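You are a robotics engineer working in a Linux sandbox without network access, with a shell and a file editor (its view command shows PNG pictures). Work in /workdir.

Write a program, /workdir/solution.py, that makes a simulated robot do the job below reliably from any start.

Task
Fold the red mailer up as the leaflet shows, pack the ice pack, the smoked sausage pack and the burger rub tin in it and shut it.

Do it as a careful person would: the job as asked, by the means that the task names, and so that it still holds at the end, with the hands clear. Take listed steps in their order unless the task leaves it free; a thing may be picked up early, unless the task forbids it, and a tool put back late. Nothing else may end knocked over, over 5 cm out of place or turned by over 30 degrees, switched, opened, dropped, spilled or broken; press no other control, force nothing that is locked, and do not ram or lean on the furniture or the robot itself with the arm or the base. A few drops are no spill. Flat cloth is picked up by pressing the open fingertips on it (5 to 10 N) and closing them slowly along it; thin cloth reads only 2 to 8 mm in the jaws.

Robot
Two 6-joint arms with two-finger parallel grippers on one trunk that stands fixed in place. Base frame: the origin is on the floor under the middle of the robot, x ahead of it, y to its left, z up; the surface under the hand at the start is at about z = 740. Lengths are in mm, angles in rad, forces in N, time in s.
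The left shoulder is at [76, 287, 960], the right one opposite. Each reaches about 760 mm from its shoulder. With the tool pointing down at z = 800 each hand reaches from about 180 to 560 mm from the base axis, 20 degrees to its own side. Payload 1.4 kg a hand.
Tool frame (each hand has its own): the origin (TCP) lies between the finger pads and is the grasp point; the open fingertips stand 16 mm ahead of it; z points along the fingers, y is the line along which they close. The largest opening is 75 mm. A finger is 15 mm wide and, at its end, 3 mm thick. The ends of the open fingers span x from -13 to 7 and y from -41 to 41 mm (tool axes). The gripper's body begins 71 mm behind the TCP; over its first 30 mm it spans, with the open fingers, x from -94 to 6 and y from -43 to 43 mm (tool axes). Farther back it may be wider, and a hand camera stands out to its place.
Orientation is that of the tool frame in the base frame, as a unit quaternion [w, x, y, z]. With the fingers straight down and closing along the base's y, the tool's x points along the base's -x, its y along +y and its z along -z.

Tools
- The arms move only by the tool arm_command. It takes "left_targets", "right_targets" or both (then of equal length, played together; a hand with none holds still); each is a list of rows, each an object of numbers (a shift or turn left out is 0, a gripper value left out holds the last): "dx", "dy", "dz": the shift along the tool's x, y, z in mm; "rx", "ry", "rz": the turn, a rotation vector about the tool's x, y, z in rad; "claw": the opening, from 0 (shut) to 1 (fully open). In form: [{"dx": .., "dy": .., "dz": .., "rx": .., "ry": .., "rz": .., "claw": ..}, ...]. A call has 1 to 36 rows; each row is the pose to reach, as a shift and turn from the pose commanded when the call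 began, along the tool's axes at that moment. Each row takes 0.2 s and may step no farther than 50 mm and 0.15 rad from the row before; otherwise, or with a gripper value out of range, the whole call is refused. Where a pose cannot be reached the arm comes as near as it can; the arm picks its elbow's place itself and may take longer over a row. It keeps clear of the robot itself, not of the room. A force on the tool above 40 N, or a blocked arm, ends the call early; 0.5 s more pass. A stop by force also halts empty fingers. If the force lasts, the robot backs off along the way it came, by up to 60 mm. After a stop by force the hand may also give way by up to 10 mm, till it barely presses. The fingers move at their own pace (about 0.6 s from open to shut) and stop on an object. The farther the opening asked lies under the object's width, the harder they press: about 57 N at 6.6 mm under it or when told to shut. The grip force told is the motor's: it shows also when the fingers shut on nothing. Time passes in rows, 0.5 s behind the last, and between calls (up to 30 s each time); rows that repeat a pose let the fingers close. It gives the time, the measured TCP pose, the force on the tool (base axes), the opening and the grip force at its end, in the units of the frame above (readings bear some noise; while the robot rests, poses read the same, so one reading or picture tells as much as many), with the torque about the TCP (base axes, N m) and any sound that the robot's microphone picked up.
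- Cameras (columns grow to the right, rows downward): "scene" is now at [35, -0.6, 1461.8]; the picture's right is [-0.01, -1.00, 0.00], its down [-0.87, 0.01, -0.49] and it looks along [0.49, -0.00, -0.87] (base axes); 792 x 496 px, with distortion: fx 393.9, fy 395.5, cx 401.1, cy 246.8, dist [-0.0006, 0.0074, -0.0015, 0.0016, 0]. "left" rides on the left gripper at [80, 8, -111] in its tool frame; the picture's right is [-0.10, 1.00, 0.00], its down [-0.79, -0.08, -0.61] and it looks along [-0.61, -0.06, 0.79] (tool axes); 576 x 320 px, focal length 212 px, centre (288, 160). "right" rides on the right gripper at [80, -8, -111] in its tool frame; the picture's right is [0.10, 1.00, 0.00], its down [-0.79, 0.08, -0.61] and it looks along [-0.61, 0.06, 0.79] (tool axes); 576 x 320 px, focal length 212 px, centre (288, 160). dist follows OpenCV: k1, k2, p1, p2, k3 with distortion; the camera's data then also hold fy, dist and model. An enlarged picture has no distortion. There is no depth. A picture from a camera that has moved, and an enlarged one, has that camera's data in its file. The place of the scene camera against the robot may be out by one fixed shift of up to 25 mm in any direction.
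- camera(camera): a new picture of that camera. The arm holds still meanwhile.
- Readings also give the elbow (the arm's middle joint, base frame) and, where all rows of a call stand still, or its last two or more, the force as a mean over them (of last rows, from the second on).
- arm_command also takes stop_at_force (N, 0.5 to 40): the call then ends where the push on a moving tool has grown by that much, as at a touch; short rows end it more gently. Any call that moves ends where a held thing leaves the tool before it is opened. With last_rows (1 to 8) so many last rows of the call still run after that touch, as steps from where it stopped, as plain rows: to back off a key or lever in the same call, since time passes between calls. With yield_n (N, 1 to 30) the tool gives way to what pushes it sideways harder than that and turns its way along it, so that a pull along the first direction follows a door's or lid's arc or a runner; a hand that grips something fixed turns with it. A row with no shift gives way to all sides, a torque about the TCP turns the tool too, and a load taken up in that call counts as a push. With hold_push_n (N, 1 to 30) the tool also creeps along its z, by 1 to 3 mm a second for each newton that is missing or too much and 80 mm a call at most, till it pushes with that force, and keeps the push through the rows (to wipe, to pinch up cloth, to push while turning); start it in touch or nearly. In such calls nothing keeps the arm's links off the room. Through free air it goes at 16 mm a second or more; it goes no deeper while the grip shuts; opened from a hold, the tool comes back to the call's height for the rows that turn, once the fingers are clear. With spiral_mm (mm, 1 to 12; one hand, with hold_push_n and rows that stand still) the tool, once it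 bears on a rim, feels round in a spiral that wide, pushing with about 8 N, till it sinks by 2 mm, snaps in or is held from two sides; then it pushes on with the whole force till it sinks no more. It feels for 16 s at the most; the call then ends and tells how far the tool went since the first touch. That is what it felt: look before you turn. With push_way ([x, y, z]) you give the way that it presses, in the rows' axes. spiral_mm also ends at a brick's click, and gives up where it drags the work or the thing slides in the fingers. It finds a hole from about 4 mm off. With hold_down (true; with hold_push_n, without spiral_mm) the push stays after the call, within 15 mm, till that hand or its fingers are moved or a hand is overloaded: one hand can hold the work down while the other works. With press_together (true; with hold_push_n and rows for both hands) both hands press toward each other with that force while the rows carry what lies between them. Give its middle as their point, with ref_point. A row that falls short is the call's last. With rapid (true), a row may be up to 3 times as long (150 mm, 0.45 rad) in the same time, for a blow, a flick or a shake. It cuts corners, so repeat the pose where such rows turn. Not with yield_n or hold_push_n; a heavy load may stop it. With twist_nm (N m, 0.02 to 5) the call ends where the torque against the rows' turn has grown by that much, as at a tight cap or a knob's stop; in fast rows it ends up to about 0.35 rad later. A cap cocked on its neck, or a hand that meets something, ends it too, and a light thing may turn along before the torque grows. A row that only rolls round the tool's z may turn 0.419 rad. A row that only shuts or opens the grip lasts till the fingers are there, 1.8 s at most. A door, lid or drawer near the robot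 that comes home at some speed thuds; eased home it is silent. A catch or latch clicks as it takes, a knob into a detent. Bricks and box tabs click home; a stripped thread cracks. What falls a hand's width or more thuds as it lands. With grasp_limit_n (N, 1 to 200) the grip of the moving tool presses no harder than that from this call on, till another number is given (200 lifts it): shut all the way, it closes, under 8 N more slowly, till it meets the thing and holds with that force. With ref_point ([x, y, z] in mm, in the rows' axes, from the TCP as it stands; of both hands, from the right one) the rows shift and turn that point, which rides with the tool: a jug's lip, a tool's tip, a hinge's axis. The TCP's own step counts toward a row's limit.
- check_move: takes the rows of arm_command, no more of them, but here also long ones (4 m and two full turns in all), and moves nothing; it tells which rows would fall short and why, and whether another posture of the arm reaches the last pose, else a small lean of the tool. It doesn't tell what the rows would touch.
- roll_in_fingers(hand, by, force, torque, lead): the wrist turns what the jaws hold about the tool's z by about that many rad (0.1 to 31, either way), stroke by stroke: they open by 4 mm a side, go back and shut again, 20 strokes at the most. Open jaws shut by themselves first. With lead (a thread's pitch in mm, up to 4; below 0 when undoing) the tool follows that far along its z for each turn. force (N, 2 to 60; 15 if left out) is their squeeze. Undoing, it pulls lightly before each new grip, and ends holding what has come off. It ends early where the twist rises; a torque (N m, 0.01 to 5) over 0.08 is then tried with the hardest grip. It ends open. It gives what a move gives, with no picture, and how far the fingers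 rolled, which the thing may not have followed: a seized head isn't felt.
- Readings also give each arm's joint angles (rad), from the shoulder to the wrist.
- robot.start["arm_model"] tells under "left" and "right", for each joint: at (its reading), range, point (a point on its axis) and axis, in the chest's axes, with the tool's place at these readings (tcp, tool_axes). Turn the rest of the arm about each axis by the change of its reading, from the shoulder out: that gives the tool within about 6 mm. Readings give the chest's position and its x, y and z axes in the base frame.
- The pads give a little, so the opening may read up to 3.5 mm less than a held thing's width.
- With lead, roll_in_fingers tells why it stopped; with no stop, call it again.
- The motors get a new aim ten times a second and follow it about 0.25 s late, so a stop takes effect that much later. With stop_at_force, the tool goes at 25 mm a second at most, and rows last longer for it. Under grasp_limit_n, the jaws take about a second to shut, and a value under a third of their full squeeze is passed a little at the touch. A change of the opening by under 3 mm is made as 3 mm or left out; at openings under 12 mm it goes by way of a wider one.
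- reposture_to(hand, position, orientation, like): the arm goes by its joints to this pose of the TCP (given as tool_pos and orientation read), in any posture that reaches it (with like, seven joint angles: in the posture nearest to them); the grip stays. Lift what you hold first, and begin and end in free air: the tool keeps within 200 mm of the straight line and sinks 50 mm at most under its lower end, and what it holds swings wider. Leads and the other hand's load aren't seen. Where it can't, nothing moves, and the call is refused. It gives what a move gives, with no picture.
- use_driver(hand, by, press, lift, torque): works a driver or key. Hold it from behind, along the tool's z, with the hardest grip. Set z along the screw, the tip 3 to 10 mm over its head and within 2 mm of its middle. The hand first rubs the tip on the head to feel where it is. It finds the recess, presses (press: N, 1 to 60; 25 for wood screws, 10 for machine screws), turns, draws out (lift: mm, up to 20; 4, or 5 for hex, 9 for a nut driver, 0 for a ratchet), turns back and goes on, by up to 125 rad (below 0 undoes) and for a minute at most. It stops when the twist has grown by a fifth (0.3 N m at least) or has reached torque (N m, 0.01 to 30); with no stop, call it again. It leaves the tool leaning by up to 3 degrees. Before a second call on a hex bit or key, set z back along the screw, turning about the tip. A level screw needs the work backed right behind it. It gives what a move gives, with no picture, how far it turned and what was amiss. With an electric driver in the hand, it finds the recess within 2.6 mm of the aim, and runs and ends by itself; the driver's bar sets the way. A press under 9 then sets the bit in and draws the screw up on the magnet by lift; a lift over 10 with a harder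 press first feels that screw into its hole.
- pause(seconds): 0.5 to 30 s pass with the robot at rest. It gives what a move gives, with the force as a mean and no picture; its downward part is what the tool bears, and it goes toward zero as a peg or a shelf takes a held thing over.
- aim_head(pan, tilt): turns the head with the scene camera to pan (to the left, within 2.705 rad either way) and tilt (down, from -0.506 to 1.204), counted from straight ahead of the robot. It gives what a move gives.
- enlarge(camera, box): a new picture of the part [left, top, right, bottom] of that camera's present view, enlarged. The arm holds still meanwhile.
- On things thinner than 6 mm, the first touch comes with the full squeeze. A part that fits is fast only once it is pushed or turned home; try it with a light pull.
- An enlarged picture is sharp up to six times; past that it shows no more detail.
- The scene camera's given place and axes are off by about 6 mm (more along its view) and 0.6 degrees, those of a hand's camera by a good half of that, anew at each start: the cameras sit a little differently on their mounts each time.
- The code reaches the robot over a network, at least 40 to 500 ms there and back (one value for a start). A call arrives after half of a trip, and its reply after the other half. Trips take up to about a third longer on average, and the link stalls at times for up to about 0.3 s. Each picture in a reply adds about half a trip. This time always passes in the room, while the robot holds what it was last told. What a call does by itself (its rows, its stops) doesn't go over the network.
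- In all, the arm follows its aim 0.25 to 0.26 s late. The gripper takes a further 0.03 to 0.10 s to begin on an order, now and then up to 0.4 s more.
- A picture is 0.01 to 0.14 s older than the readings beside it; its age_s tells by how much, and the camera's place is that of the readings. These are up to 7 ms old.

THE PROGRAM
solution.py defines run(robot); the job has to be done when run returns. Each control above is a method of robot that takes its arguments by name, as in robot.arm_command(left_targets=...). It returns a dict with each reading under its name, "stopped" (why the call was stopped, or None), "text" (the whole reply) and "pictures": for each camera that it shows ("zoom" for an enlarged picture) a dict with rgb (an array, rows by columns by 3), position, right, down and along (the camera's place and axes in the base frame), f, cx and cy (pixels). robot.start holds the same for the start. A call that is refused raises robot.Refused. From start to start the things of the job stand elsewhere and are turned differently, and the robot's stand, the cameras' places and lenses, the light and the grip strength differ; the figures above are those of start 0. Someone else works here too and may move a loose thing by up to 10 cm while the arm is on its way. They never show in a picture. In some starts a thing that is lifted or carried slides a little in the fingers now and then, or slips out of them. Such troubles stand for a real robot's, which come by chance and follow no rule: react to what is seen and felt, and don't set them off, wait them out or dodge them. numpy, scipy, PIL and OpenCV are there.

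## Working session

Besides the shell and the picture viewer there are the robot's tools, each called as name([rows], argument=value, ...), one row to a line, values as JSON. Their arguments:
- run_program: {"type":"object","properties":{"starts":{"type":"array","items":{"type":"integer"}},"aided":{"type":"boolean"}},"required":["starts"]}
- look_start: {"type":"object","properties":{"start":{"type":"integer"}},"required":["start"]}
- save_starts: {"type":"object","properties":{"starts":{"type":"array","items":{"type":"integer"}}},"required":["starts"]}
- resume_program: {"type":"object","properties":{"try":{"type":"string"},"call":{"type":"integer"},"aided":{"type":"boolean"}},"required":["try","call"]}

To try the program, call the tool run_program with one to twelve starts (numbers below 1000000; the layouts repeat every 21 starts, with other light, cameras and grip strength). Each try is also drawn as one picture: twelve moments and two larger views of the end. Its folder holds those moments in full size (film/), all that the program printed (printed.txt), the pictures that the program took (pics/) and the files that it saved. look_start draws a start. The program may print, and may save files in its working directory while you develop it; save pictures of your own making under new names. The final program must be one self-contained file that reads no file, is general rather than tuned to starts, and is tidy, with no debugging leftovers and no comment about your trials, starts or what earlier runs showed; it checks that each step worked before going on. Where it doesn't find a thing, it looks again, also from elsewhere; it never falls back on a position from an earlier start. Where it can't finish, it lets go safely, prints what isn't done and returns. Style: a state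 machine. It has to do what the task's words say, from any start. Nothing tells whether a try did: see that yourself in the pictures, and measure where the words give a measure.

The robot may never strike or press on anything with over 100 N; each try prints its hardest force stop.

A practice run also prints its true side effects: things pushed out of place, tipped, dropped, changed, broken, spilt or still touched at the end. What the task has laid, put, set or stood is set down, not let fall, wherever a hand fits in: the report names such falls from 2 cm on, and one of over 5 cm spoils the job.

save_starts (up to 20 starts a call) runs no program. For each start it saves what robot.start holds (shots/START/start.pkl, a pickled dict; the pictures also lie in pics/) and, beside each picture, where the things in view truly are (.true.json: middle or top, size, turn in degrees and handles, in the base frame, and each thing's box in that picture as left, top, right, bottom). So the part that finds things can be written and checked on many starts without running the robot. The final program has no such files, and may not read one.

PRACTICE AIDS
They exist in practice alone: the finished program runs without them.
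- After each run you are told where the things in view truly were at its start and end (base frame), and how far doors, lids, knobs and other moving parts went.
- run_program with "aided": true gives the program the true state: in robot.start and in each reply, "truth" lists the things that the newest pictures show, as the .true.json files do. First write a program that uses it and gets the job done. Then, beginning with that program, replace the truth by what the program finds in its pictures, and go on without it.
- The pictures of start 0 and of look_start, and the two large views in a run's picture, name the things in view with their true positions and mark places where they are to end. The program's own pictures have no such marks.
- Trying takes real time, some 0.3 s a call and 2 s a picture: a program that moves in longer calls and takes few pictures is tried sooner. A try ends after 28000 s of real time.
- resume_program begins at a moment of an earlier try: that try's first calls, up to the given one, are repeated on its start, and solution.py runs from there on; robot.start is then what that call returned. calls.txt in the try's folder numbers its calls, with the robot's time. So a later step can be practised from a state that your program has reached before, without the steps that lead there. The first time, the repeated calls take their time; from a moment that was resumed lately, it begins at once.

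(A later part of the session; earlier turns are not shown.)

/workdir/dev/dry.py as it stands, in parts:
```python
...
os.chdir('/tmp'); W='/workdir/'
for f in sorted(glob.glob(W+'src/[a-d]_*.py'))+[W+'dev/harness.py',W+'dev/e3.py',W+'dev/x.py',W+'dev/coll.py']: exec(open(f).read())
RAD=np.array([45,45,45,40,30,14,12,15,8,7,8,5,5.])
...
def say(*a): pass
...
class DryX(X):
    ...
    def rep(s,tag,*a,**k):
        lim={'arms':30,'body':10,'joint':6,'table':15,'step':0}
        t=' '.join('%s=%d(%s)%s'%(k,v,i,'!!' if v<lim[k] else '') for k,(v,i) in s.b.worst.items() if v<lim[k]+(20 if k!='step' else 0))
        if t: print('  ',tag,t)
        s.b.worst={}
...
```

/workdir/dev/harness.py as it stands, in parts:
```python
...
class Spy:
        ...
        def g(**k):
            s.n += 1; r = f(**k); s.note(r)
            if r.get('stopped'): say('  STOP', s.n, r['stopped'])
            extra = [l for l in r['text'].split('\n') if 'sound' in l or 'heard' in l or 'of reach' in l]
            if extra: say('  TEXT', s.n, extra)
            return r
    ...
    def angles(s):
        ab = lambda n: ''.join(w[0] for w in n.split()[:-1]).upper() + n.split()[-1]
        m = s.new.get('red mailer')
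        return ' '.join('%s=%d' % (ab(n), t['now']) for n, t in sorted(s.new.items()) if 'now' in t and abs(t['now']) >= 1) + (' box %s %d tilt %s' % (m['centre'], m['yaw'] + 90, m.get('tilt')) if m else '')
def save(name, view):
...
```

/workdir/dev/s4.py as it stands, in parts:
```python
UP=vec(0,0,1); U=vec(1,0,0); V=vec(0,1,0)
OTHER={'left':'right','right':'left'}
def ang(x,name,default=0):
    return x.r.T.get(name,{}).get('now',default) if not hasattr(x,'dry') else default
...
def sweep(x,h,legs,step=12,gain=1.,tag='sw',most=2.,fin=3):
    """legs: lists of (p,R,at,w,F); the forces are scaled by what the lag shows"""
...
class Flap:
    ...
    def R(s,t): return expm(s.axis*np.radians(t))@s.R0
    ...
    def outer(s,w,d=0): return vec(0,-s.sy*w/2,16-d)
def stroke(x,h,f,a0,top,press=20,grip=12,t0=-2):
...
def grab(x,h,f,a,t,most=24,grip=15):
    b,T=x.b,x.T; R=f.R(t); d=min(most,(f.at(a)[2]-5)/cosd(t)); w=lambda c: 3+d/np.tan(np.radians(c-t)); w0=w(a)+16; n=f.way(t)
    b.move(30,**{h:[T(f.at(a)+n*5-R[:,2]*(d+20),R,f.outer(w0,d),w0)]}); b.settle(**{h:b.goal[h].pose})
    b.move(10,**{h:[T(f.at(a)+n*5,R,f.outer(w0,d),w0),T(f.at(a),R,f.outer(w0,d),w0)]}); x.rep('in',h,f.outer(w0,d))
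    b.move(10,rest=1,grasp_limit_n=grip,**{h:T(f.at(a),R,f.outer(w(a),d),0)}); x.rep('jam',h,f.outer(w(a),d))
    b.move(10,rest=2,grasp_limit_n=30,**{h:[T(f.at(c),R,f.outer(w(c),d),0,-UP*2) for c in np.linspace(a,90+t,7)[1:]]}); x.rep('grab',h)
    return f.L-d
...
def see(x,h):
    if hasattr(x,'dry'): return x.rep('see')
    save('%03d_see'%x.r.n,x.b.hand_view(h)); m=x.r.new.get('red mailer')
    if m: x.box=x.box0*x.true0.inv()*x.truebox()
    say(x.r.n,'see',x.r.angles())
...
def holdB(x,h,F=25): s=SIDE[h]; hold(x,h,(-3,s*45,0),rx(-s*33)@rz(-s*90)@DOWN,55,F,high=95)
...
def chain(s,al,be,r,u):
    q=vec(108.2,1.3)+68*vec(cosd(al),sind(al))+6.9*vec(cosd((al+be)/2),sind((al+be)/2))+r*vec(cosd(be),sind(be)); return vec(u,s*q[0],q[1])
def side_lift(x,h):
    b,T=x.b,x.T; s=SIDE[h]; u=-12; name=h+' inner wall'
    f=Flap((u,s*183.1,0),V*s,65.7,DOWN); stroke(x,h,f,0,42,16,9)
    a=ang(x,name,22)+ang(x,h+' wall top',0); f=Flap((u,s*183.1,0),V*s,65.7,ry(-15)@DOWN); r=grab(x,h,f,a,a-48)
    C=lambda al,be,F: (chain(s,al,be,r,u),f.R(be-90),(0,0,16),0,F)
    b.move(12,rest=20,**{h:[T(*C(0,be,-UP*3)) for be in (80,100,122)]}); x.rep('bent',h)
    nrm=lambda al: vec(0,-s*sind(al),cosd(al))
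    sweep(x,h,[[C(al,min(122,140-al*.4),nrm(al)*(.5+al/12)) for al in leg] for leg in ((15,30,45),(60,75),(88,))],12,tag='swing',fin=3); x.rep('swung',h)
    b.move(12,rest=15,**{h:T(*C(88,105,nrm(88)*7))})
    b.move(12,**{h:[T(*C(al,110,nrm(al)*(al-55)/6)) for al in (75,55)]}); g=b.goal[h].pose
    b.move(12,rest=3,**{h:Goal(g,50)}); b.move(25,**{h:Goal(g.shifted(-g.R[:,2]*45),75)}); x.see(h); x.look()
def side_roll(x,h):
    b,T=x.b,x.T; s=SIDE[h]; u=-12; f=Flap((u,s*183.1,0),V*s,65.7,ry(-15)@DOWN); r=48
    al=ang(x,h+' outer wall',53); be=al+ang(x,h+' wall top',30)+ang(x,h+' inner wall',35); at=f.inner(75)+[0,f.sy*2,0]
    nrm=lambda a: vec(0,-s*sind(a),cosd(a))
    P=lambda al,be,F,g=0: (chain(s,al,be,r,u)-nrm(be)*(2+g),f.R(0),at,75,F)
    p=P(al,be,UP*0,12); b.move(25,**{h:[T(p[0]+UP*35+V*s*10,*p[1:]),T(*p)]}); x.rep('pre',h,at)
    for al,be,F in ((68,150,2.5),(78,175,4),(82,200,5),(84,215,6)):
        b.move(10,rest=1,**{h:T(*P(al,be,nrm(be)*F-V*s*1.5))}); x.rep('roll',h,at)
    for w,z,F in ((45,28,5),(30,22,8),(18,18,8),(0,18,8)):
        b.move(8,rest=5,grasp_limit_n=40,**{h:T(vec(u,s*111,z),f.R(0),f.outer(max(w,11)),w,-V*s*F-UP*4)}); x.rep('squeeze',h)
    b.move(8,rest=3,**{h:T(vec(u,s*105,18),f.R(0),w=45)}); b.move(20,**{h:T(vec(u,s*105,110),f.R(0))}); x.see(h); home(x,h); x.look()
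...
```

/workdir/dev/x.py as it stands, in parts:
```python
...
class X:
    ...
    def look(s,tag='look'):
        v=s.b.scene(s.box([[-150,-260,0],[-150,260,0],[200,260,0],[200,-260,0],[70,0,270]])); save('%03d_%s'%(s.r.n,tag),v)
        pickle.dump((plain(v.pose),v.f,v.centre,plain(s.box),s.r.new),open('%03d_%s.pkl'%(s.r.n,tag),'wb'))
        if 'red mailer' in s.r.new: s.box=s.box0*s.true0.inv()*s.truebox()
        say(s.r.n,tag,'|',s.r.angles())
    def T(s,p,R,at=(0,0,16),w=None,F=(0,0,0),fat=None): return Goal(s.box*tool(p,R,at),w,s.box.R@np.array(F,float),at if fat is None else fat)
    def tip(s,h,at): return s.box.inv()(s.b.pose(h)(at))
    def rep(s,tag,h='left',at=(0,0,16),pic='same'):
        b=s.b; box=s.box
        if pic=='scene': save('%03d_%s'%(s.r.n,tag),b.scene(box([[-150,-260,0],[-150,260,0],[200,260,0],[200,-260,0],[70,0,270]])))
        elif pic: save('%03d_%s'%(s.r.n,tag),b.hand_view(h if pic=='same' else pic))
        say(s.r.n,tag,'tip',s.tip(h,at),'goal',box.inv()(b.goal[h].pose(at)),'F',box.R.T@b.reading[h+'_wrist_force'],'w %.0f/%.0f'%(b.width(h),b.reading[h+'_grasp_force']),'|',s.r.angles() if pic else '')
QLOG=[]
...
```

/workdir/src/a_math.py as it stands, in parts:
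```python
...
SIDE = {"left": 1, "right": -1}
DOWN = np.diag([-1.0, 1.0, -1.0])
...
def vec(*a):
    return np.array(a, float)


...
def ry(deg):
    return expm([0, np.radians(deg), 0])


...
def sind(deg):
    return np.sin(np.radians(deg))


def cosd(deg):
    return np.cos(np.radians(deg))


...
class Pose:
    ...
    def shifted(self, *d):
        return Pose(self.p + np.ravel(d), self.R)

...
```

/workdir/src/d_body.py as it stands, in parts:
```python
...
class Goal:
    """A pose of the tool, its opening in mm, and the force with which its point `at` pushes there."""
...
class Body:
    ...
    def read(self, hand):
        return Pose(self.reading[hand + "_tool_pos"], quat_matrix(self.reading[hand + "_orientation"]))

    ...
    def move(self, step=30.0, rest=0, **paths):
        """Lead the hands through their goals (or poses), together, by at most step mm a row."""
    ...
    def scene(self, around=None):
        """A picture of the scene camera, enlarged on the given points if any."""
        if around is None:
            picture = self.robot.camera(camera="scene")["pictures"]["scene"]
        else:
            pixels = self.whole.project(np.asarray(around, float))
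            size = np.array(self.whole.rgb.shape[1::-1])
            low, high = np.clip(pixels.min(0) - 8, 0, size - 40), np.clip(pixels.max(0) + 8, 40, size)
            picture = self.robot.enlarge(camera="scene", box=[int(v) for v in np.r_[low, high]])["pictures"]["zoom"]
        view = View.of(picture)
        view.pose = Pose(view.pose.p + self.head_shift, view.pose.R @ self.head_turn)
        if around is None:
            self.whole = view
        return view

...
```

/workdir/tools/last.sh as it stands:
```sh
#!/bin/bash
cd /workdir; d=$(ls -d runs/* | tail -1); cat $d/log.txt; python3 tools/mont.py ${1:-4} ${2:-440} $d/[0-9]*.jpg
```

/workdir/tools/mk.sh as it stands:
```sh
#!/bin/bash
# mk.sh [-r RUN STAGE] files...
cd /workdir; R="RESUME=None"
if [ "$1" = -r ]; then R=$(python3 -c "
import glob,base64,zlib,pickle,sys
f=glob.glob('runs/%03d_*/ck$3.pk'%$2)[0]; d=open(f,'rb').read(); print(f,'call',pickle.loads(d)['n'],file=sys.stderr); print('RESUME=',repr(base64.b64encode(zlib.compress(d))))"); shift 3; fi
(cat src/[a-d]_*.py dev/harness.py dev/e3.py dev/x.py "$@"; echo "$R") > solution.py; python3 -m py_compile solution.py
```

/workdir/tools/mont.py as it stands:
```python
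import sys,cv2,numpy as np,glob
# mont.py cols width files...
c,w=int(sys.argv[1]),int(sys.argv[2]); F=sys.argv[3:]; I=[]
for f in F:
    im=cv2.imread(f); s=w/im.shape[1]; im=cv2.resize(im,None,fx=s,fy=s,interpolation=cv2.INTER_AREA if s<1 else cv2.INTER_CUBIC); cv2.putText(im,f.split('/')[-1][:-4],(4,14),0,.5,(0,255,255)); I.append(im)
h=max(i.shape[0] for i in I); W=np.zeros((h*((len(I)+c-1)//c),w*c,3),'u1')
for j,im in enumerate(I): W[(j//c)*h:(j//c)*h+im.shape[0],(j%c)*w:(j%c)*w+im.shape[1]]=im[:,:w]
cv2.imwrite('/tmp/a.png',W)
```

View /tmp/a.png

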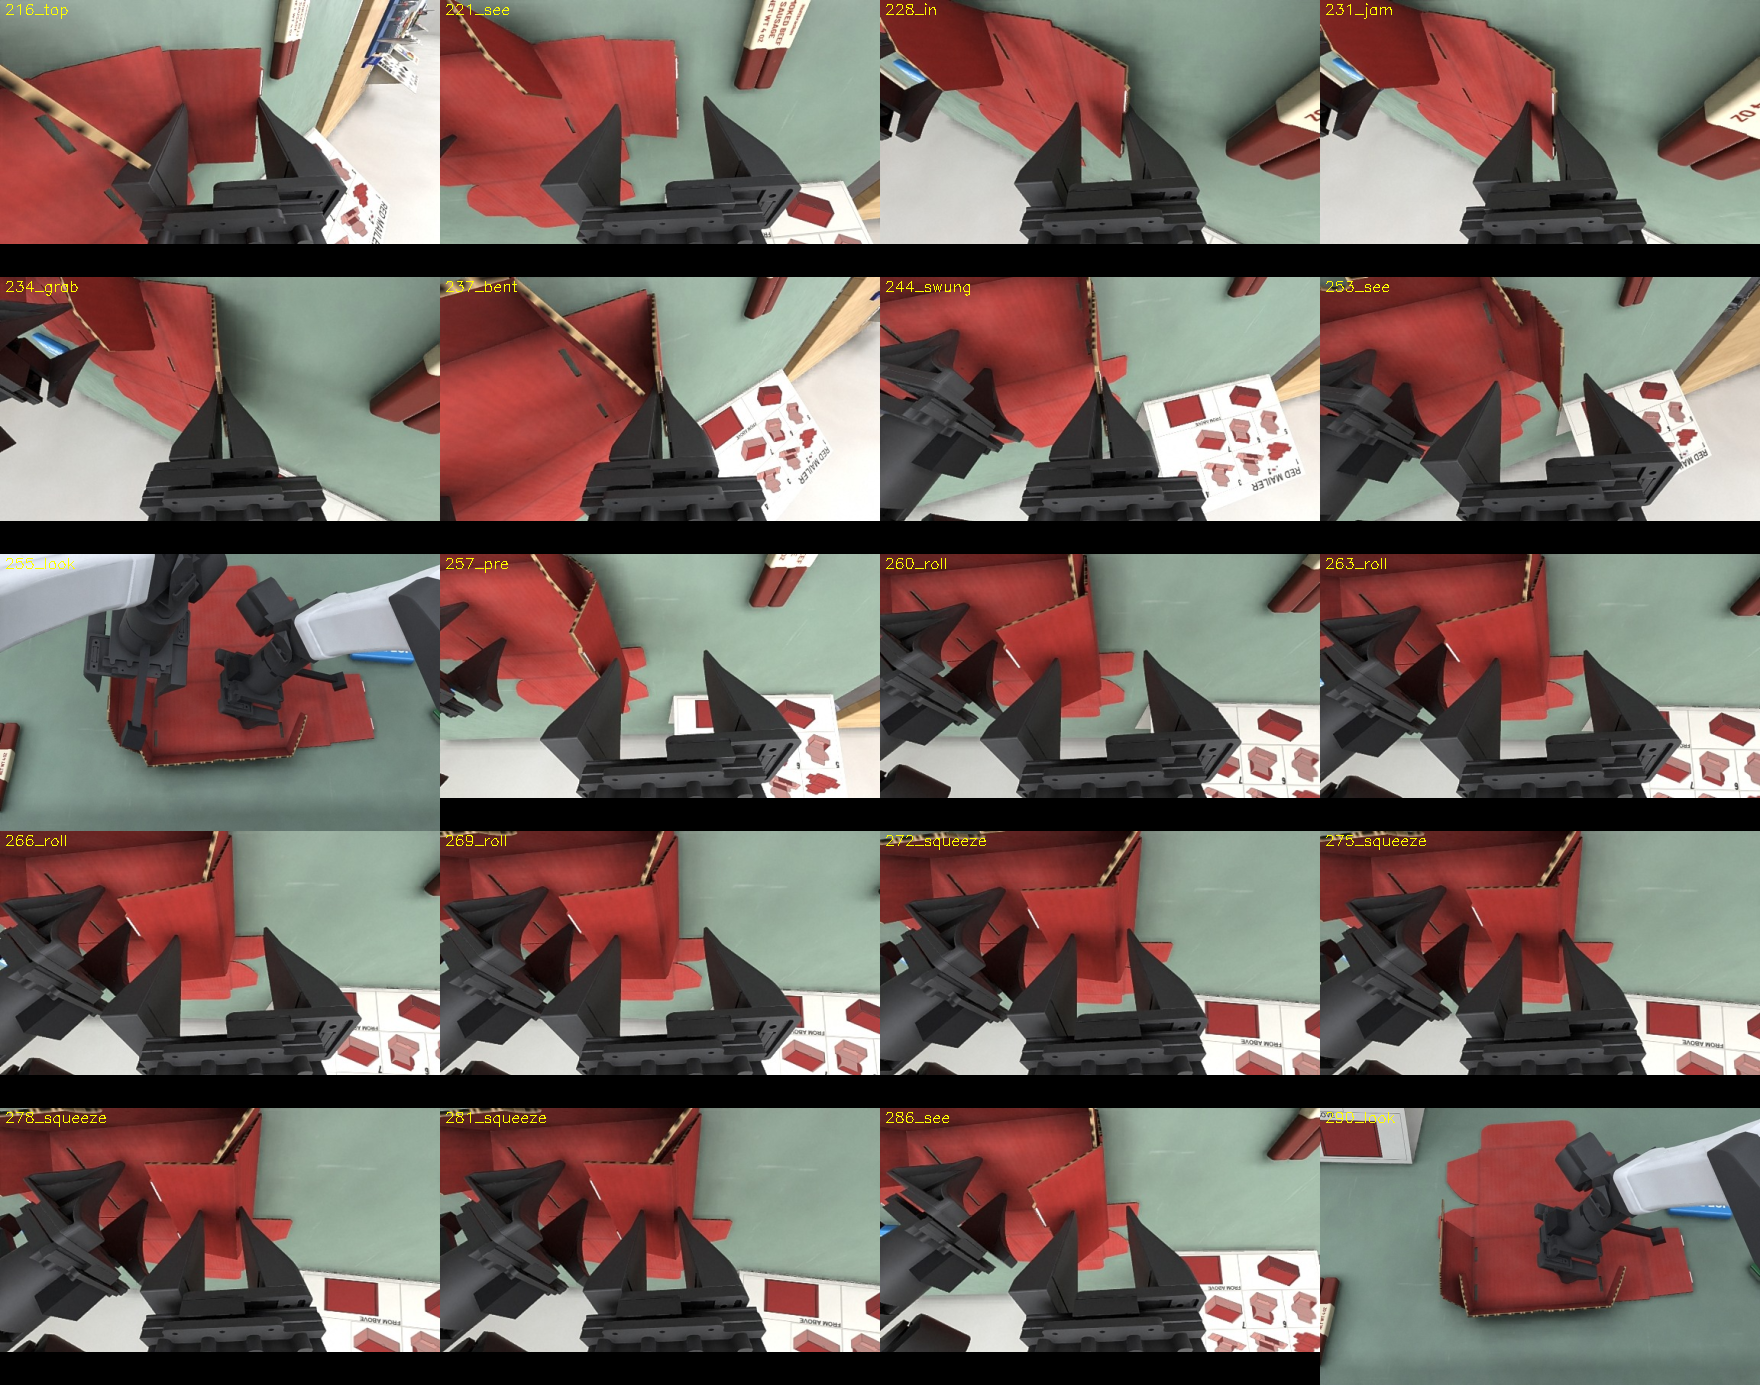

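```bash
cd /workdir
cat > dev/s5.py <<'E'
def side_lift(x,h):
    b,T=x.b,x.T; s=SIDE[h]; u=-12; name=h+' inner wall'
    f=Flap((u,s*183.1,0),V*s,65.7,DOWN); stroke(x,h,f,0,42,16,9)
    a=ang(x,name,22)+ang(x,h+' wall top',0); f=Flap((u,s*183.1,0),V*s,65.7,ry(-15)@DOWN); r=grab(x,h,f,a,a-48)
    C=lambda al,be,F: (chain(s,al,be,r,u),f.R(be-90),(0,0,16),0,F)
    for be in (100,120,140,150):
        b.move(12,rest=5,**{h:T(*C(0,be,-UP*3))}); say(x.r.n,'nopic',x.r.angles(),list(b.reading['pictures'])); x.rep('bent',h)
    b.move(12,rest=25,**{h:T(*C(0,150,-UP*3))}); x.rep('bent',h)
    b.move(12,**{h:T(*C(0,100,UP*0))})
    holdB(x,OTHER[h])
    nrm=lambda al: vec(0,-s*sind(al),cosd(al))
    for al in (25,50,70):
        b.move(12,rest=5,**{h:T(*C(al,min(125,100+al),nrm(al)*(.3+al/40)))}); x.rep('swing',h)
    b.move(12,rest=2,**{h:T(*C(38,115,UP*0))}); g=b.goal[h].pose
    b.move(12,rest=3,**{h:Goal(g,40)}); b.move(25,**{h:Goal(g.shifted(-g.R[:,2]*35),75)}); x.see(h)
def side_roll(x,h):
    b,T=x.b,x.T; s=SIDE[h]; u=-12; f=Flap((u,s*183.1,0),V*s,65.7,ry(-15)@DOWN)
    al=ang(x,h+' outer wall',35); nrm=lambda a: vec(0,-s*sind(a),cosd(a))
    K=lambda al,r=68: vec(u,s*(108.2+r*cosd(al)),1.3+r*sind(al))
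    def P(al,t,d,w,F,g=0): return T(K(al)-nrm(al)*(2+g),f.R(t),f.outer(w,d),w,F)
    b.move(25,**{h:[P(al,-35,-50,75,UP*0,12),P(al,-35,10,75,UP*0,8)]}); x.rep('pre',h)
    for al,t,d,w,F in ((55,-35,10,75,1),(70,-30,10,75,2),(85,-25,10,60,3),(87,-15,15,50,3),(87,0,20,45,3),(88,0,35,40,3),(88,0,50,35,3),(90,0,52,22,3),(90,0,52,0,3)):
        b.move(8,rest=4,grasp_limit_n=60,**{h:P(al,t,d,w,nrm(al)*F)}); x.rep('roll',h,f.outer(w,d))
    b.move(8,rest=20,**{h:b.goal[h]}); x.rep('held',h)
    b.move(8,rest=3,**{h:T(vec(u,s*105,18),f.R(0),w=45)}); b.move(20,**{h:T(vec(u,s*105,110),f.R(0))}); x.see(h)
STAGES=[s_none,lambda x:side_lift(x,'left'),lambda x:side_roll(x,'left')]
E
python3 dev/dry.py "376 24 2" dev/s4.py dev/s5.py; tools/mk.sh -r 27 1 dev/q5.py dev/s4.py dev/s5.py
```

```text
box 376 24 2
   top joint=12(l4) table=23(lknuckle)
   see table=5(lknuckle)!!
   bent joint=21(l4)
   bent joint=7(l4)
   bent joint=7(l4)
   swing joint=10(r4)
   swing arms=40(j5/wrist) joint=24(l4)
   swing arms=25(j5/fore)!! joint=19(l4)
   see arms=41(j5/wrist) joint=24(l4)
   rows 322 calls 40runs/027_start5/ck1.pk call 38
```

```bash
cd /workdir; sed -i 's/min(125,100+al)/min(116,100+al)/' dev/s5.py; python3 dev/dry.py "376 24 2" dev/s4.py dev/s5.py; tools/mk.sh -r 27 1 dev/q5.py dev/s4.py dev/s5.py
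```

```text
box 376 24 2
   top joint=12(l4) table=23(lknuckle)
   see table=5(lknuckle)!!
   bent joint=21(l4)
   bent joint=7(l4)
   bent joint=7(l4)
   swing joint=10(r4)
   rows 321 calls 40runs/027_start5/ck1.pk call 38
```

resume_program(try="runs/027_start5", call=38, aided=true)

```text
start 5: the program ran to its end; ended at 177 s after 110 calls; force stops 0; side effects: order box is still touched; order box left roll is still touched; order box left inner is still touched; picture: runs/039_start5/film.png
truly, at the start (base frame, mm): red mailer middle [392.0, 21.0, 741.0], turned -81.0 degrees; ice pack middle [523.0, -243.0, 749.0], turned 84.0 degrees; red mailer inside top [396.0, 22.0, 743.0], turned -81.0 degrees; smoked sausage pack middle [309.0, 390.0, 749.0], turned 0.0 degrees; burger rub tin middle [394.0, -354.0, 749.0], turned -58.0 degrees; red mailer right front ear middle [317.0, -128.0, 741.0], turned to -0.0 degrees (shut 90.0, open 0.0); red mailer right wall top middle [422.0, -156.0, 741.0], turned to 0.0 degrees (shut 90.0, open 0.0); red mailer right inner wall middle [428.0, -192.0, 741.0], turned to 0.0 degrees (shut 90.0, open 0.0); red mailer right outer wall middle [416.0, -119.0, 741.0], turned to 0.0 degrees (shut 90.0, open 0.0); red mailer left front ear middle [272.0, 138.0, 741.0], turned to -0.0 degrees (shut 90.0, open 0.0); red mailer left outer wall middle [369.0, 162.0, 741.0], turned to 0.0 degrees (shut 90.0, open 0.0); red mailer left wall top middle [363.0, 199.0, 741.0], turned to 0.0 degrees (shut 90.0, open 0.0); red mailer right back ear middle [513.0, -96.0, 741.0], turned to 0.0 degrees (shut 90.0, open 0.0); red mailer front wall middle [293.0, 5.0, 741.0], turned to 0.0 degrees (shut 90.0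, open 0.0); red mailer left inner wall middle [357.0, 235.0, 741.0], turned to 0.0 degrees (shut 90.0, open 0.0); red mailer left back ear middle [468.0, 171.0, 741.0], turned to 0.0 degrees (shut 90.0, open 0.0)
truly, at the end (base frame, mm): red mailer middle [372.0, 18.0, 758.0], turned -88.0 degrees; ice pack middle [523.0, -243.0, 749.0], turned 84.0 degrees; red mailer inside top [376.0, 18.0, 759.0], turned -88.0 degrees; smoked sausage pack middle [309.0, 390.0, 749.0], turned 0.0 degrees; burger rub tin middle [394.0, -354.0, 749.0], turned -58.0 degrees; red mailer left inner wall middle [369.0, 115.0, 847.0], turned to 105.2 degrees (shut 90.0, open 0.0); red mailer left wall top middle [368.0, 148.0, 842.0], turned to -1.5 degrees (shut 90.0, open 0.0); red mailer left outer wall middle [368.0, 136.0, 806.0], turned to 62.9 degrees (shut 90.0, open 0.0); red mailer right outer wall middle [377.0, -123.0, 741.0], turned to 8.6 degrees (shut 90.0, open 0.0); red mailer back wall middle [473.0, 21.0, 758.0], turned to 1.3 degrees (shut 90.0, open 0.0); red mailer left front ear middle [269.0, 148.0, 778.0], turned to 0.0 degrees (shut 90.0, open 0.0); red mailer front wall middle [272.0, 14.0, 758.0], turned to 0.1 degrees (shut 90.0, open 0.0); red mailer right back ear middle [476.0, -112.0, 742.0], turned to 8.1 degrees (shut 90.0, open 0.0); red mailer right wall top middle [379.0, -161.0, 742.0], turned to -0.0 degrees (shut 90.0, open 0.0); red mailer right front ear middle [278.0, -119.0, 742.0], turned to 8.1 degrees (shut 90.0, open 0.0); red mailer left back ear middle [467.0, 155.0, 779.0], turned to 0.0 degrees (shut 90.0, open 0.0)
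truly, parts that move: red mailer right front ear turns from 90 (shut) to 0 (open) degrees: -0 at the start, -0 to 8.1 on the way, 8.1 at the end; red mailer right wall top turns from 90 (shut) to 0 (open) degrees: 0 at the start, 0 to 0 on the way, -0 at the end; red mailer right inner wall turns from 90 (shut) to 0 (open) degrees: 0 at the start, 0 to 0 on the way, -0 at the end; red mailer right outer wall turns from 90 (shut) to 0 (open) degrees: 0 at the start, 0 to 8.6 on the way, 8.6 at the end; red mailer left front ear turns from 90 (shut) to 0 (open) degrees: -0 at the start, -0 to -0 on the way, 0 at the end; red mailer left outer wall turns from 90 (shut) to 0 (open) degrees: 0 at the start, 0 to 77.2 on the way, 62.9 at the end; red mailer left wall top turns from 90 (shut) to 0 (open) degrees: 0 at the start, -9 to 11 on the way, -1.5 at the end; red mailer right back ear turns from 90 (shut) to 0 (open) degrees: 0 at the start, 0 to 8.1 on the way, 8.1 at the end
```

```bash
cd /workdir; tools/last.sh 6 300
```

```text
  shut 67.0 [-10.4 181.7   2. ]
57 top tip [-11.4 177.   -0.2] goal [-10.4 181.7   2. ] F [-1.9  4.4 16. ] w 62/12 | LIwall=44 LWtop=1 box [376.0, 23.0, 742.0] 2 tilt 0
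62 see LIwall=20 box [376.0, 22.0, 742.0] 2 tilt 0
67 in tip [-12.6 244.3  23.3] goal [-12.  244.7  24.2] F [0.  0.2 0.1] w 39/0 | LIwall=20 box [376.0, 22.0, 742.0] 2 tilt 0
70 jam tip [-11.6 244.2  23.6] goal [-12.  244.7  24.2] F [ 0.8 -1.4  0.5] w 24/0 | LIwall=21 box [376.0, 20.0, 742.0] 2 tilt 0
73 grab tip [ -5.2 201.   39.7] goal [ -6.4 202.5  41.7] F [-0.2  0.7  0.3] w 2/29 | LIwall=49 LWtop=10 box [374.0, 20.0, 742.0] 2 tilt 0
75 nopic LIwall=85 LOwall=2 LWtop=11 box [375.0, 19.0, 742.0] 3 tilt 0 []
76 bent tip [ -8.2 173.   48.3] goal [-12.  173.   49.9] F [-0.7  0.8  2.3] w 2/29 | LIwall=85 LOwall=2 LWtop=11 box [375.0, 19.0, 742.0] 3 tilt 0
78 nopic LIwall=106 LOwall=1 LWtop=10 box [376.0, 17.0, 742.0] 3 tilt 0 []
79 bent tip [-10.2 156.2  42.5] goal [-12.  157.6  45.4] F [-1.4  1.9  1.3] w 2/29 | LIwall=106 LOwall=1 LWtop=10 box [376.0, 17.0, 742.0] 3 tilt 0
81 nopic LIwall=128 LWtop=10 box [376.0, 15.0, 741.0] 4 tilt 0 []
82 bent tip [-11.1 142.4  31. ] goal [-12.  144.8  36.1] F [-0.2  1.8  1.8] w 2/28 | LIwall=128 LWtop=10 box [376.0, 15.0, 741.0] 4 tilt 0
84 nopic LIwall=138 LWtop=9 box [375.0, 15.0, 742.0] 4 tilt 0 []
85 bent tip [-11.4 137.5  24.1] goal [-12.  139.9  30. ] F [-0.8  2.1  1.4] w 2/28 | LIwall=138 LWtop=9 box [375.0, 15.0, 742.0] 4 tilt 0
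88 bent tip [-11.5 137.5  24. ] goal [-12.  139.9  30. ] F [-0.2  1.9  2. ] w 2/29 | LIwall=139 LWtop=8 box [375.0, 15.0, 742.0] 4 tilt 0
97 swing tip [-11.2 153.2  74.1] goal [-12.  152.8  76.1] F [-1.4  1.3 -2.5] w 2/29 | LIwall=86 LOwall=25 LWtop=2 box [371.0, 19.0, 741.0] 2 tilt 0
100 swing tip [-11.1 133.2  98.2] goal [-12.  133.4  99.8] F [ 1.   0.  -1.5] w 2/29 | LIwall=64 LOwall=50 box [371.0, 19.0, 741.0] 2 tilt 0
103 swing tip [-11.4 111.2 110.6] goal [-12.  111.8 111.7] F [-0.5  3.8 -2.2] w 2/29 | LIwall=47 LOwall=69 LWtop=-1 box [371.0, 19.0, 741.0] 2 tilt 0
110 see LIwall=75 LOwall=34 box [371.0, 19.0, 741.0] 2 tilt 0
== checkpoint 2 call 110 t 134.0
113 pre tip [-12.1 134.3  48.1] goal [ -9.4 133.6  45.3] F [-0.2  0.6  1.3] w 75/0 | LIwall=75 LOwall=34 box [371.0, 19.0, 741.0] 2 tilt 0
116 roll tip [-15.  148.6  54.3] goal [-12.  148.8  55.9] F [-0.9  0.7 -1.9] w 75/0 | LIwall=75 LOwall=52 box [371.0, 19.0, 741.0] 2 tilt 0
119 roll tip [-14.9 133.3  63.2] goal [-12.  133.3  64.5] F [ 0.1  2.7 -1.5] w 75/0 | LIwall=75 LOwall=68 box [371.0, 19.0, 741.0] 2 tilt 0
122 roll tip [-15.5 126.1  66.3] goal [-12.  116.1  68.9] F [-2.7  6.2  1.7] w 66/44 | LIwall=92 LOwall=70 LWtop=-9 box [371.0, 19.0, 741.0] 3 tilt 0
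125 roll tip [-16.4 116.1  73.9] goal [-12.  113.8  69.1] F [-4.2  5.1  3.4] w 66/55 | LIwall=92 LOwall=76 LWtop=-7 box [371.0, 19.0, 741.0] 2 tilt 0
128 roll tip [-16.8 112.   76.8] goal [-12.  113.8  69.1] F [-3.2  3.6  4.3] w 66/55 | LIwall=99 LOwall=77 box [371.0, 19.0, 741.0] 2 tilt 0
131 roll tip [-20.3 117.2  87.4] goal [-12.  112.6  69.2] F [-5.5  5.1 12.8] w 66/54 | LIwall=108 LOwall=70 box [371.0, 19.0, 741.0] 2 tilt 0
134 roll tip [-23.5 139.   79.2] goal [-12.  112.6  69.2] F [-2.4  6.8  8.3] w 65/50 | LIwall=144 LOwall=42 box [371.0, 19.0, 741.0] 2 tilt 0
137 roll tip [-23.8 135.4  76.8] goal [-12.  110.2  69.3] F [-2.4  7.   6.6] w 65/50 | LIwall=148 LOwall=38 box [371.0, 19.0, 741.0] 2 tilt 0
140 roll tip [-23.6 130.8  68.4] goal [-12.  110.2  69.3] F [-0.6  5.   3. ] w 65/49 | LIwall=154 LOwall=31 box [371.0, 19.0, 741.0] 2 tilt 0
143 held tip [-12.6 136.6  17.9] goal [  1.5 110.2  19.1] F [-0.5  5.2  3.4] w 65/49 | LIwall=154 LOwall=31 box [372.0, 18.0, 741.0] 2 tilt 0
148 see Bwall=1 LIwall=105 LOwall=62 LWtop=-1 RBear=8 RFear=8 ROwall=8 box [372.0, 18.0, 758.0] 2 tilt 9
== checkpoint 3 call 148 t 176.7
```

View /tmp/a.png

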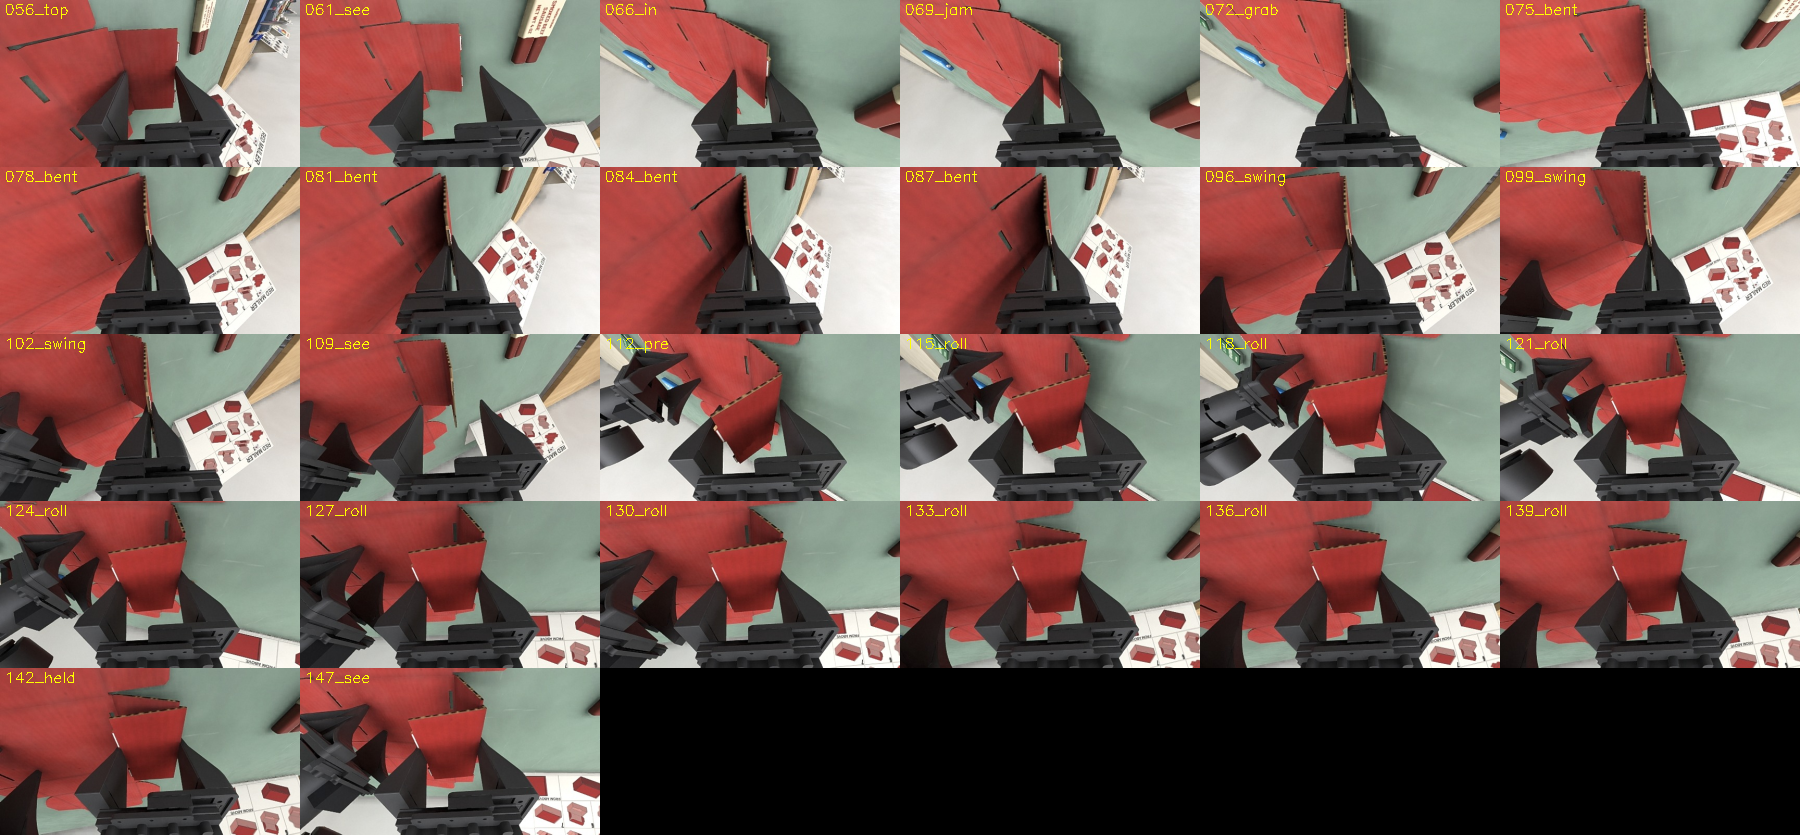

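```bash
cd /workdir; python3 - <<'E'
s=open('dev/x.py').read()
s=s.replace("def rep(s,tag,h='left',at=(0,0,16),pic='same'):","def rep(s,tag,h='left',at=(0,0,16),pic=None):").replace("s.r.angles() if pic else '')","s.r.angles())")
open('dev/x.py','w').write(s)
s=open('dev/harness.py').read()
s=s.replace("""(' box %s %d tilt %s' % (m['centre'], m['yaw'] + 90, m.get('tilt')) if m else '')""","""(' @%d,%d,%d' % (*m['centre'][:2], m['yaw'] + 90) + (' tilt%d' % m['tilt'] if m.get('tilt') else '') if m else '')""")
open('dev/harness.py','w').write(s)
s=open('dev/s5.py').read()
i=s.index('def side_roll'); j=s.index('STAGES')
s=s[:i]+'''def side_roll(x,h):
    b,T=x.b,x.T; s=SIDE[h]; u=-12; f=Flap((u,s*183.1,0),V*s,65.7,ry(-15)@DOWN)
    al=ang(x,h+' outer wall',35); nrm=lambda a: vec(0,-s*sind(a),cosd(a))
    K=lambda al,r: vec(u,s*(108.2+r*cosd(al)),1.3+r*sind(al))
    def P(al,r,t,w,F,g=0): return (K(al,r)-nrm(al)*(1.5+g),f.R(t),f.outer(w),w,F)
    p=P(al,60,-45,75,UP*0,12); b.move(25,**{h:[T(p[0]-p[1][:,2]*60,*p[1:]),T(*p)]}); x.rep('pre',h,p[2])
    sweep(x,h,[[P(a,60,-45,75,nrm(a)*(a-25)/20) for a in leg] for leg in ((50,65),(78,),(87,))],12,tag='up'); x.rep('up',h,p[2],'same')
    for r,t,w,F in ((60,-45,42,3),(60,-25,42,3),(60,-10,42,2),(55,0,42,2),(42,0,42,2),(30,0,36,2),(20,0,28,2),(18,0,18,2),(18,0,12,2),(18,0,0,2)):
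        b.move(8,rest=4,grasp_limit_n=60,**{h:T(*P(89,r,t,w,-V*s*F))}); x.rep('roll',h,f.outer(w),'same' if r in(55,30) or w==0 else None)
    b.move(8,rest=20,**{h:b.goal[h]}); x.rep('held',h)
    b.move(8,rest=3,**{h:T(*P(89,18,0,0,-UP*15))}); x.rep('down',h)
    b.move(8,rest=3,**{h:T(vec(u,s*105,18),f.R(0),w=45)}); x.rep('open',h); b.move(20,**{h:T(vec(u,s*105,110),f.R(0))}); x.see(h)
'''+s[j:]
open('dev/s5.py','w').write(s)
E
python3 dev/dry.py "376 24 2" dev/s4.py dev/s5.py; tools/mk.sh -r 39 2 dev/q5.py dev/s4.py dev/s5.py
```

```text
box 376 24 2
   top joint=12(l4) table=23(lknuckle)
   see table=5(lknuckle)!!
   bent joint=21(l4)
   bent joint=7(l4)
   bent joint=7(l4)
   swing joint=10(r4)
   rows 343 calls 45runs/039_start5/ck2.pk call 110
```

resume_program(try="runs/039_start5", call=110, aided=true)

```text
start 5: the program ran to its end; ended at 184 s after 41 calls; force stops 0; side effects: order box is still touched; picture: runs/040_start5/film.png
truly, at the start (base frame, mm): red mailer middle [392.0, 21.0, 741.0], turned -81.0 degrees; ice pack middle [523.0, -243.0, 749.0], turned 84.0 degrees; red mailer inside top [396.0, 22.0, 743.0], turned -81.0 degrees; smoked sausage pack middle [309.0, 390.0, 749.0], turned 0.0 degrees; burger rub tin middle [394.0, -354.0, 749.0], turned -58.0 degrees; red mailer right front ear middle [317.0, -128.0, 741.0], turned to -0.0 degrees (shut 90.0, open 0.0); red mailer right wall top middle [422.0, -156.0, 741.0], turned to 0.0 degrees (shut 90.0, open 0.0); red mailer right inner wall middle [428.0, -192.0, 741.0], turned to 0.0 degrees (shut 90.0, open 0.0); red mailer right outer wall middle [416.0, -119.0, 741.0], turned to 0.0 degrees (shut 90.0, open 0.0); red mailer left front ear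 middle [272.0, 138.0, 741.0], turned to -0.0 degrees (shut 90.0, open 0.0); red mailer left outer wall middle [369.0, 162.0, 741.0], turned to 0.0 degrees (shut 90.0, open 0.0); red mailer left wall top middle [363.0, 199.0, 741.0], turned to 0.0 degrees (shut 90.0, open 0.0); red mailer right back ear middle [513.0, -96.0, 741.0], turned to 0.0 degrees (shut 90.0, open 0.0); red mailer front wall middle [293.0, 5.0, 741.0], turned to 0.0 degrees (shut 90.0, open 0.0); red mailer left inner wall middle [357.0, 235.0, 741.0], turned to 0.0 degrees (shut 90.0, open 0.0); red mailer left back ear middle [468.0, 171.0, 741.0], turned to 0.0 degrees (shut 90.0, open 0.0)
truly, at the end (base frame, mm): red mailer middle [372.0, 18.0, 741.0], turned -88.0 degrees; red mailer inside top [376.0, 18.0, 743.0], turned -88.0 degrees; smoked sausage pack middle [309.0, 390.0, 749.0], turned 0.0 degrees; burger rub tin middle [394.0, -354.0, 749.0], turned -58.0 degrees; red mailer left inner wall middle [367.0, 119.0, 815.0], turned to 93.7 degrees (shut 90.0, open 0.0); red mailer left wall top middle [366.0, 152.0, 808.0], turned to 12.1 degrees (shut 90.0, open 0.0); red mailer left outer wall middle [367.0, 139.0, 773.0], turned to 68.5 degrees (shut 90.0, open 0.0); red mailer right outer wall middle [378.0, -124.0, 742.0], turned to 0.2 degrees (shut 90.0, open 0.0); red mailer back wall middle [472.0, 23.0, 742.0], turned to 0.0 degrees (shut 90.0, open 0.0); red mailer front wall middle [272.0, 14.0, 742.0], turned to 0.1 degrees (shut 90.0, open 0.0); red mailer right back ear middle [477.0, -112.0, 742.0], turned to 0.0 degrees (shut 90.0, open 0.0); red mailer right wall top middle [379.0, -161.0, 742.0], turned to -0.0 degrees (shut 90.0, open 0.0); red mailer right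 front ear middle [278.0, -121.0, 742.0], turned to 0.0 degrees (shut 90.0, open 0.0); red mailer left front ear middle [267.0, 149.0, 742.0], turned to 0.0 degrees (shut 90.0, open 0.0); red mailer right inner wall middle [381.0, -198.0, 742.0], turned to -0.0 degrees (shut 90.0, open 0.0); red mailer left back ear middle [465.0, 157.0, 742.0], turned to 0.0 degrees (shut 90.0, open 0.0)
truly, parts that move: red mailer right front ear turns from 90 (shut) to 0 (open) degrees: -0 at the start, -0 to -0 on the way, 0 at the end; red mailer right wall top turns from 90 (shut) to 0 (open) degrees: 0 at the start, 0 to 0 on the way, -0 at the end; red mailer right inner wall turns from 90 (shut) to 0 (open) degrees: 0 at the start, 0 to 0 on the way, -0 at the end; red mailer right outer wall turns from 90 (shut) to 0 (open) degrees: 0 at the start, 0 to 0.2 on the way, 0.2 at the end; red mailer left front ear turns from 90 (shut) to 0 (open) degrees: -0 at the start, -0 to -0 on the way, 0 at the end; red mailer left outer wall turns from 90 (shut) to 0 (open) degrees: 0 at the start, 0 to 120.3 on the way, 68.5 at the end; red mailer left wall top turns from 90 (shut) to 0 (open) degrees: 0 at the start, -5.6 to 25.2 on the way, 12.1 at the end; red mailer right back ear turns from 90 (shut) to 0 (open) degrees: 0 at the start, 0 to 0 on the way, 0 at the end
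```

```bash
cd /workdir; tools/last.sh 3 400
```

```text
112 pre tip [-14.3 166.4  27.4] goal [-12.  165.3  24.3] F [-1.1  1.1  0.1] w 75/0 | LIwall=75 LOwall=34 @371,19,2
    up tip [-14.6 134.   54.5] goal [-12.  134.9  55. ] lag -0.6 f 2.0 soft 4.8 F [-0.9  1.4 -0.6]
    up tip [-14.6 121.6  59.6] goal [-12.  122.1  59.7] lag -0.5 f 2.5 soft 4.0 F [-1.4  2.  -4.3]
    up tip [-14.8 111.7  61.3] goal [-12.  112.8  61.1] lag -1.1 f 2.8 soft 3.3 F [-0.6  1.5 -2. ]
119 up tip [-14.8 111.7  61.3] goal [-12.  112.8  61.1] F [-0.6  1.5 -2. ] w 75/0 | LIwall=75 LOwall=86 @371,19,2
121 roll tip [-14.  102.6  69.7] goal [-12.  110.7  61.3] F [-2.1  1.4  1.4] w 41/0 | LIwall=75 LOwall=95 @371,19,3
123 roll tip [-14.2  94.9  69.2] goal [-12.  110.7  61.3] F [-0.1  0.4  1.6] w 41/0 | LIwall=75 LOwall=101 @371,19,3
125 roll tip [-13.4  97.   69.6] goal [-12.  110.7  61.3] F [-3.6  1.5  4.2] w 41/0 | LIwall=78 LOwall=99 @371,19,3
128 roll tip [-12.1  90.1  67.3] goal [-12.  110.7  56.3] F [-3.   0.5  6. ] w 41/0 | LIwall=79 LOwall=106 @371,19,3
130 roll tip [-11.6  76.9  61.5] goal [-12.  110.4  43.3] F [-3.5 -2.5  7.8] w 41/0 | LIwall=79 LOwall=119 @371,19,3
133 roll tip [-8.7 90.4 37.8] goal [-12.  110.2  31.3] F [-0.  -0.3  1.9] w 35/0 | LIwall=116 LOwall=120 LWtop=5 @371,19,3
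135 roll tip [-8.2 89.3 38.9] goal [-12.  110.   21.3] F [-1.2 -0.6 10. ] w 29/9 | LIwall=129 LOwall=118 LWtop=-1 @371,19,3
137 roll tip [-8.3 89.6 42. ] goal [-12.  110.   19.3] F [-2.8  2.1 16.5] w 21/26 | LIwall=145 LOwall=114 LWtop=-5 @371,19,3
139 roll tip [-8.2 91.2 44.2] goal [-12.  110.   19.3] F [-3.3  1.1 16.1] w 15/23 | LIwall=156 LOwall=111 LWtop=-5 @372,18,2
142 roll tip [ -9.6 103.7  47.1] goal [-12.  110.   19.3] F [-3.5  2.9 19.8] w 5/56 | LIwall=154 LOwall=90 LWtop=25 @372,18,2
144 held tip [ -9.6 103.9  47.1] goal [-12.  110.   19.3] F [-3.2  2.4 19.5] w 5/56 | LIwall=154 LOwall=90 LWtop=25 @372,18,2
146 down tip [-12.6 110.   41.7] goal [-12.  110.   19.3] F [-0.9  0.4 32. ] w 5/56 | LIwall=154 LOwall=89 LWtop=25 @372,18,2
148 open tip [-16.6 107.4  16.8] goal [-12. 105.  18.] F [ 0.2 -0.7 -0.1] w 45/0 | LIwall=143 LOwall=69 LWtop=16 @372,18,2
151 see LIwall=93 LOwall=68 LWtop=12 @372,18,2
== checkpoint 3 call 151 t 183.1
```

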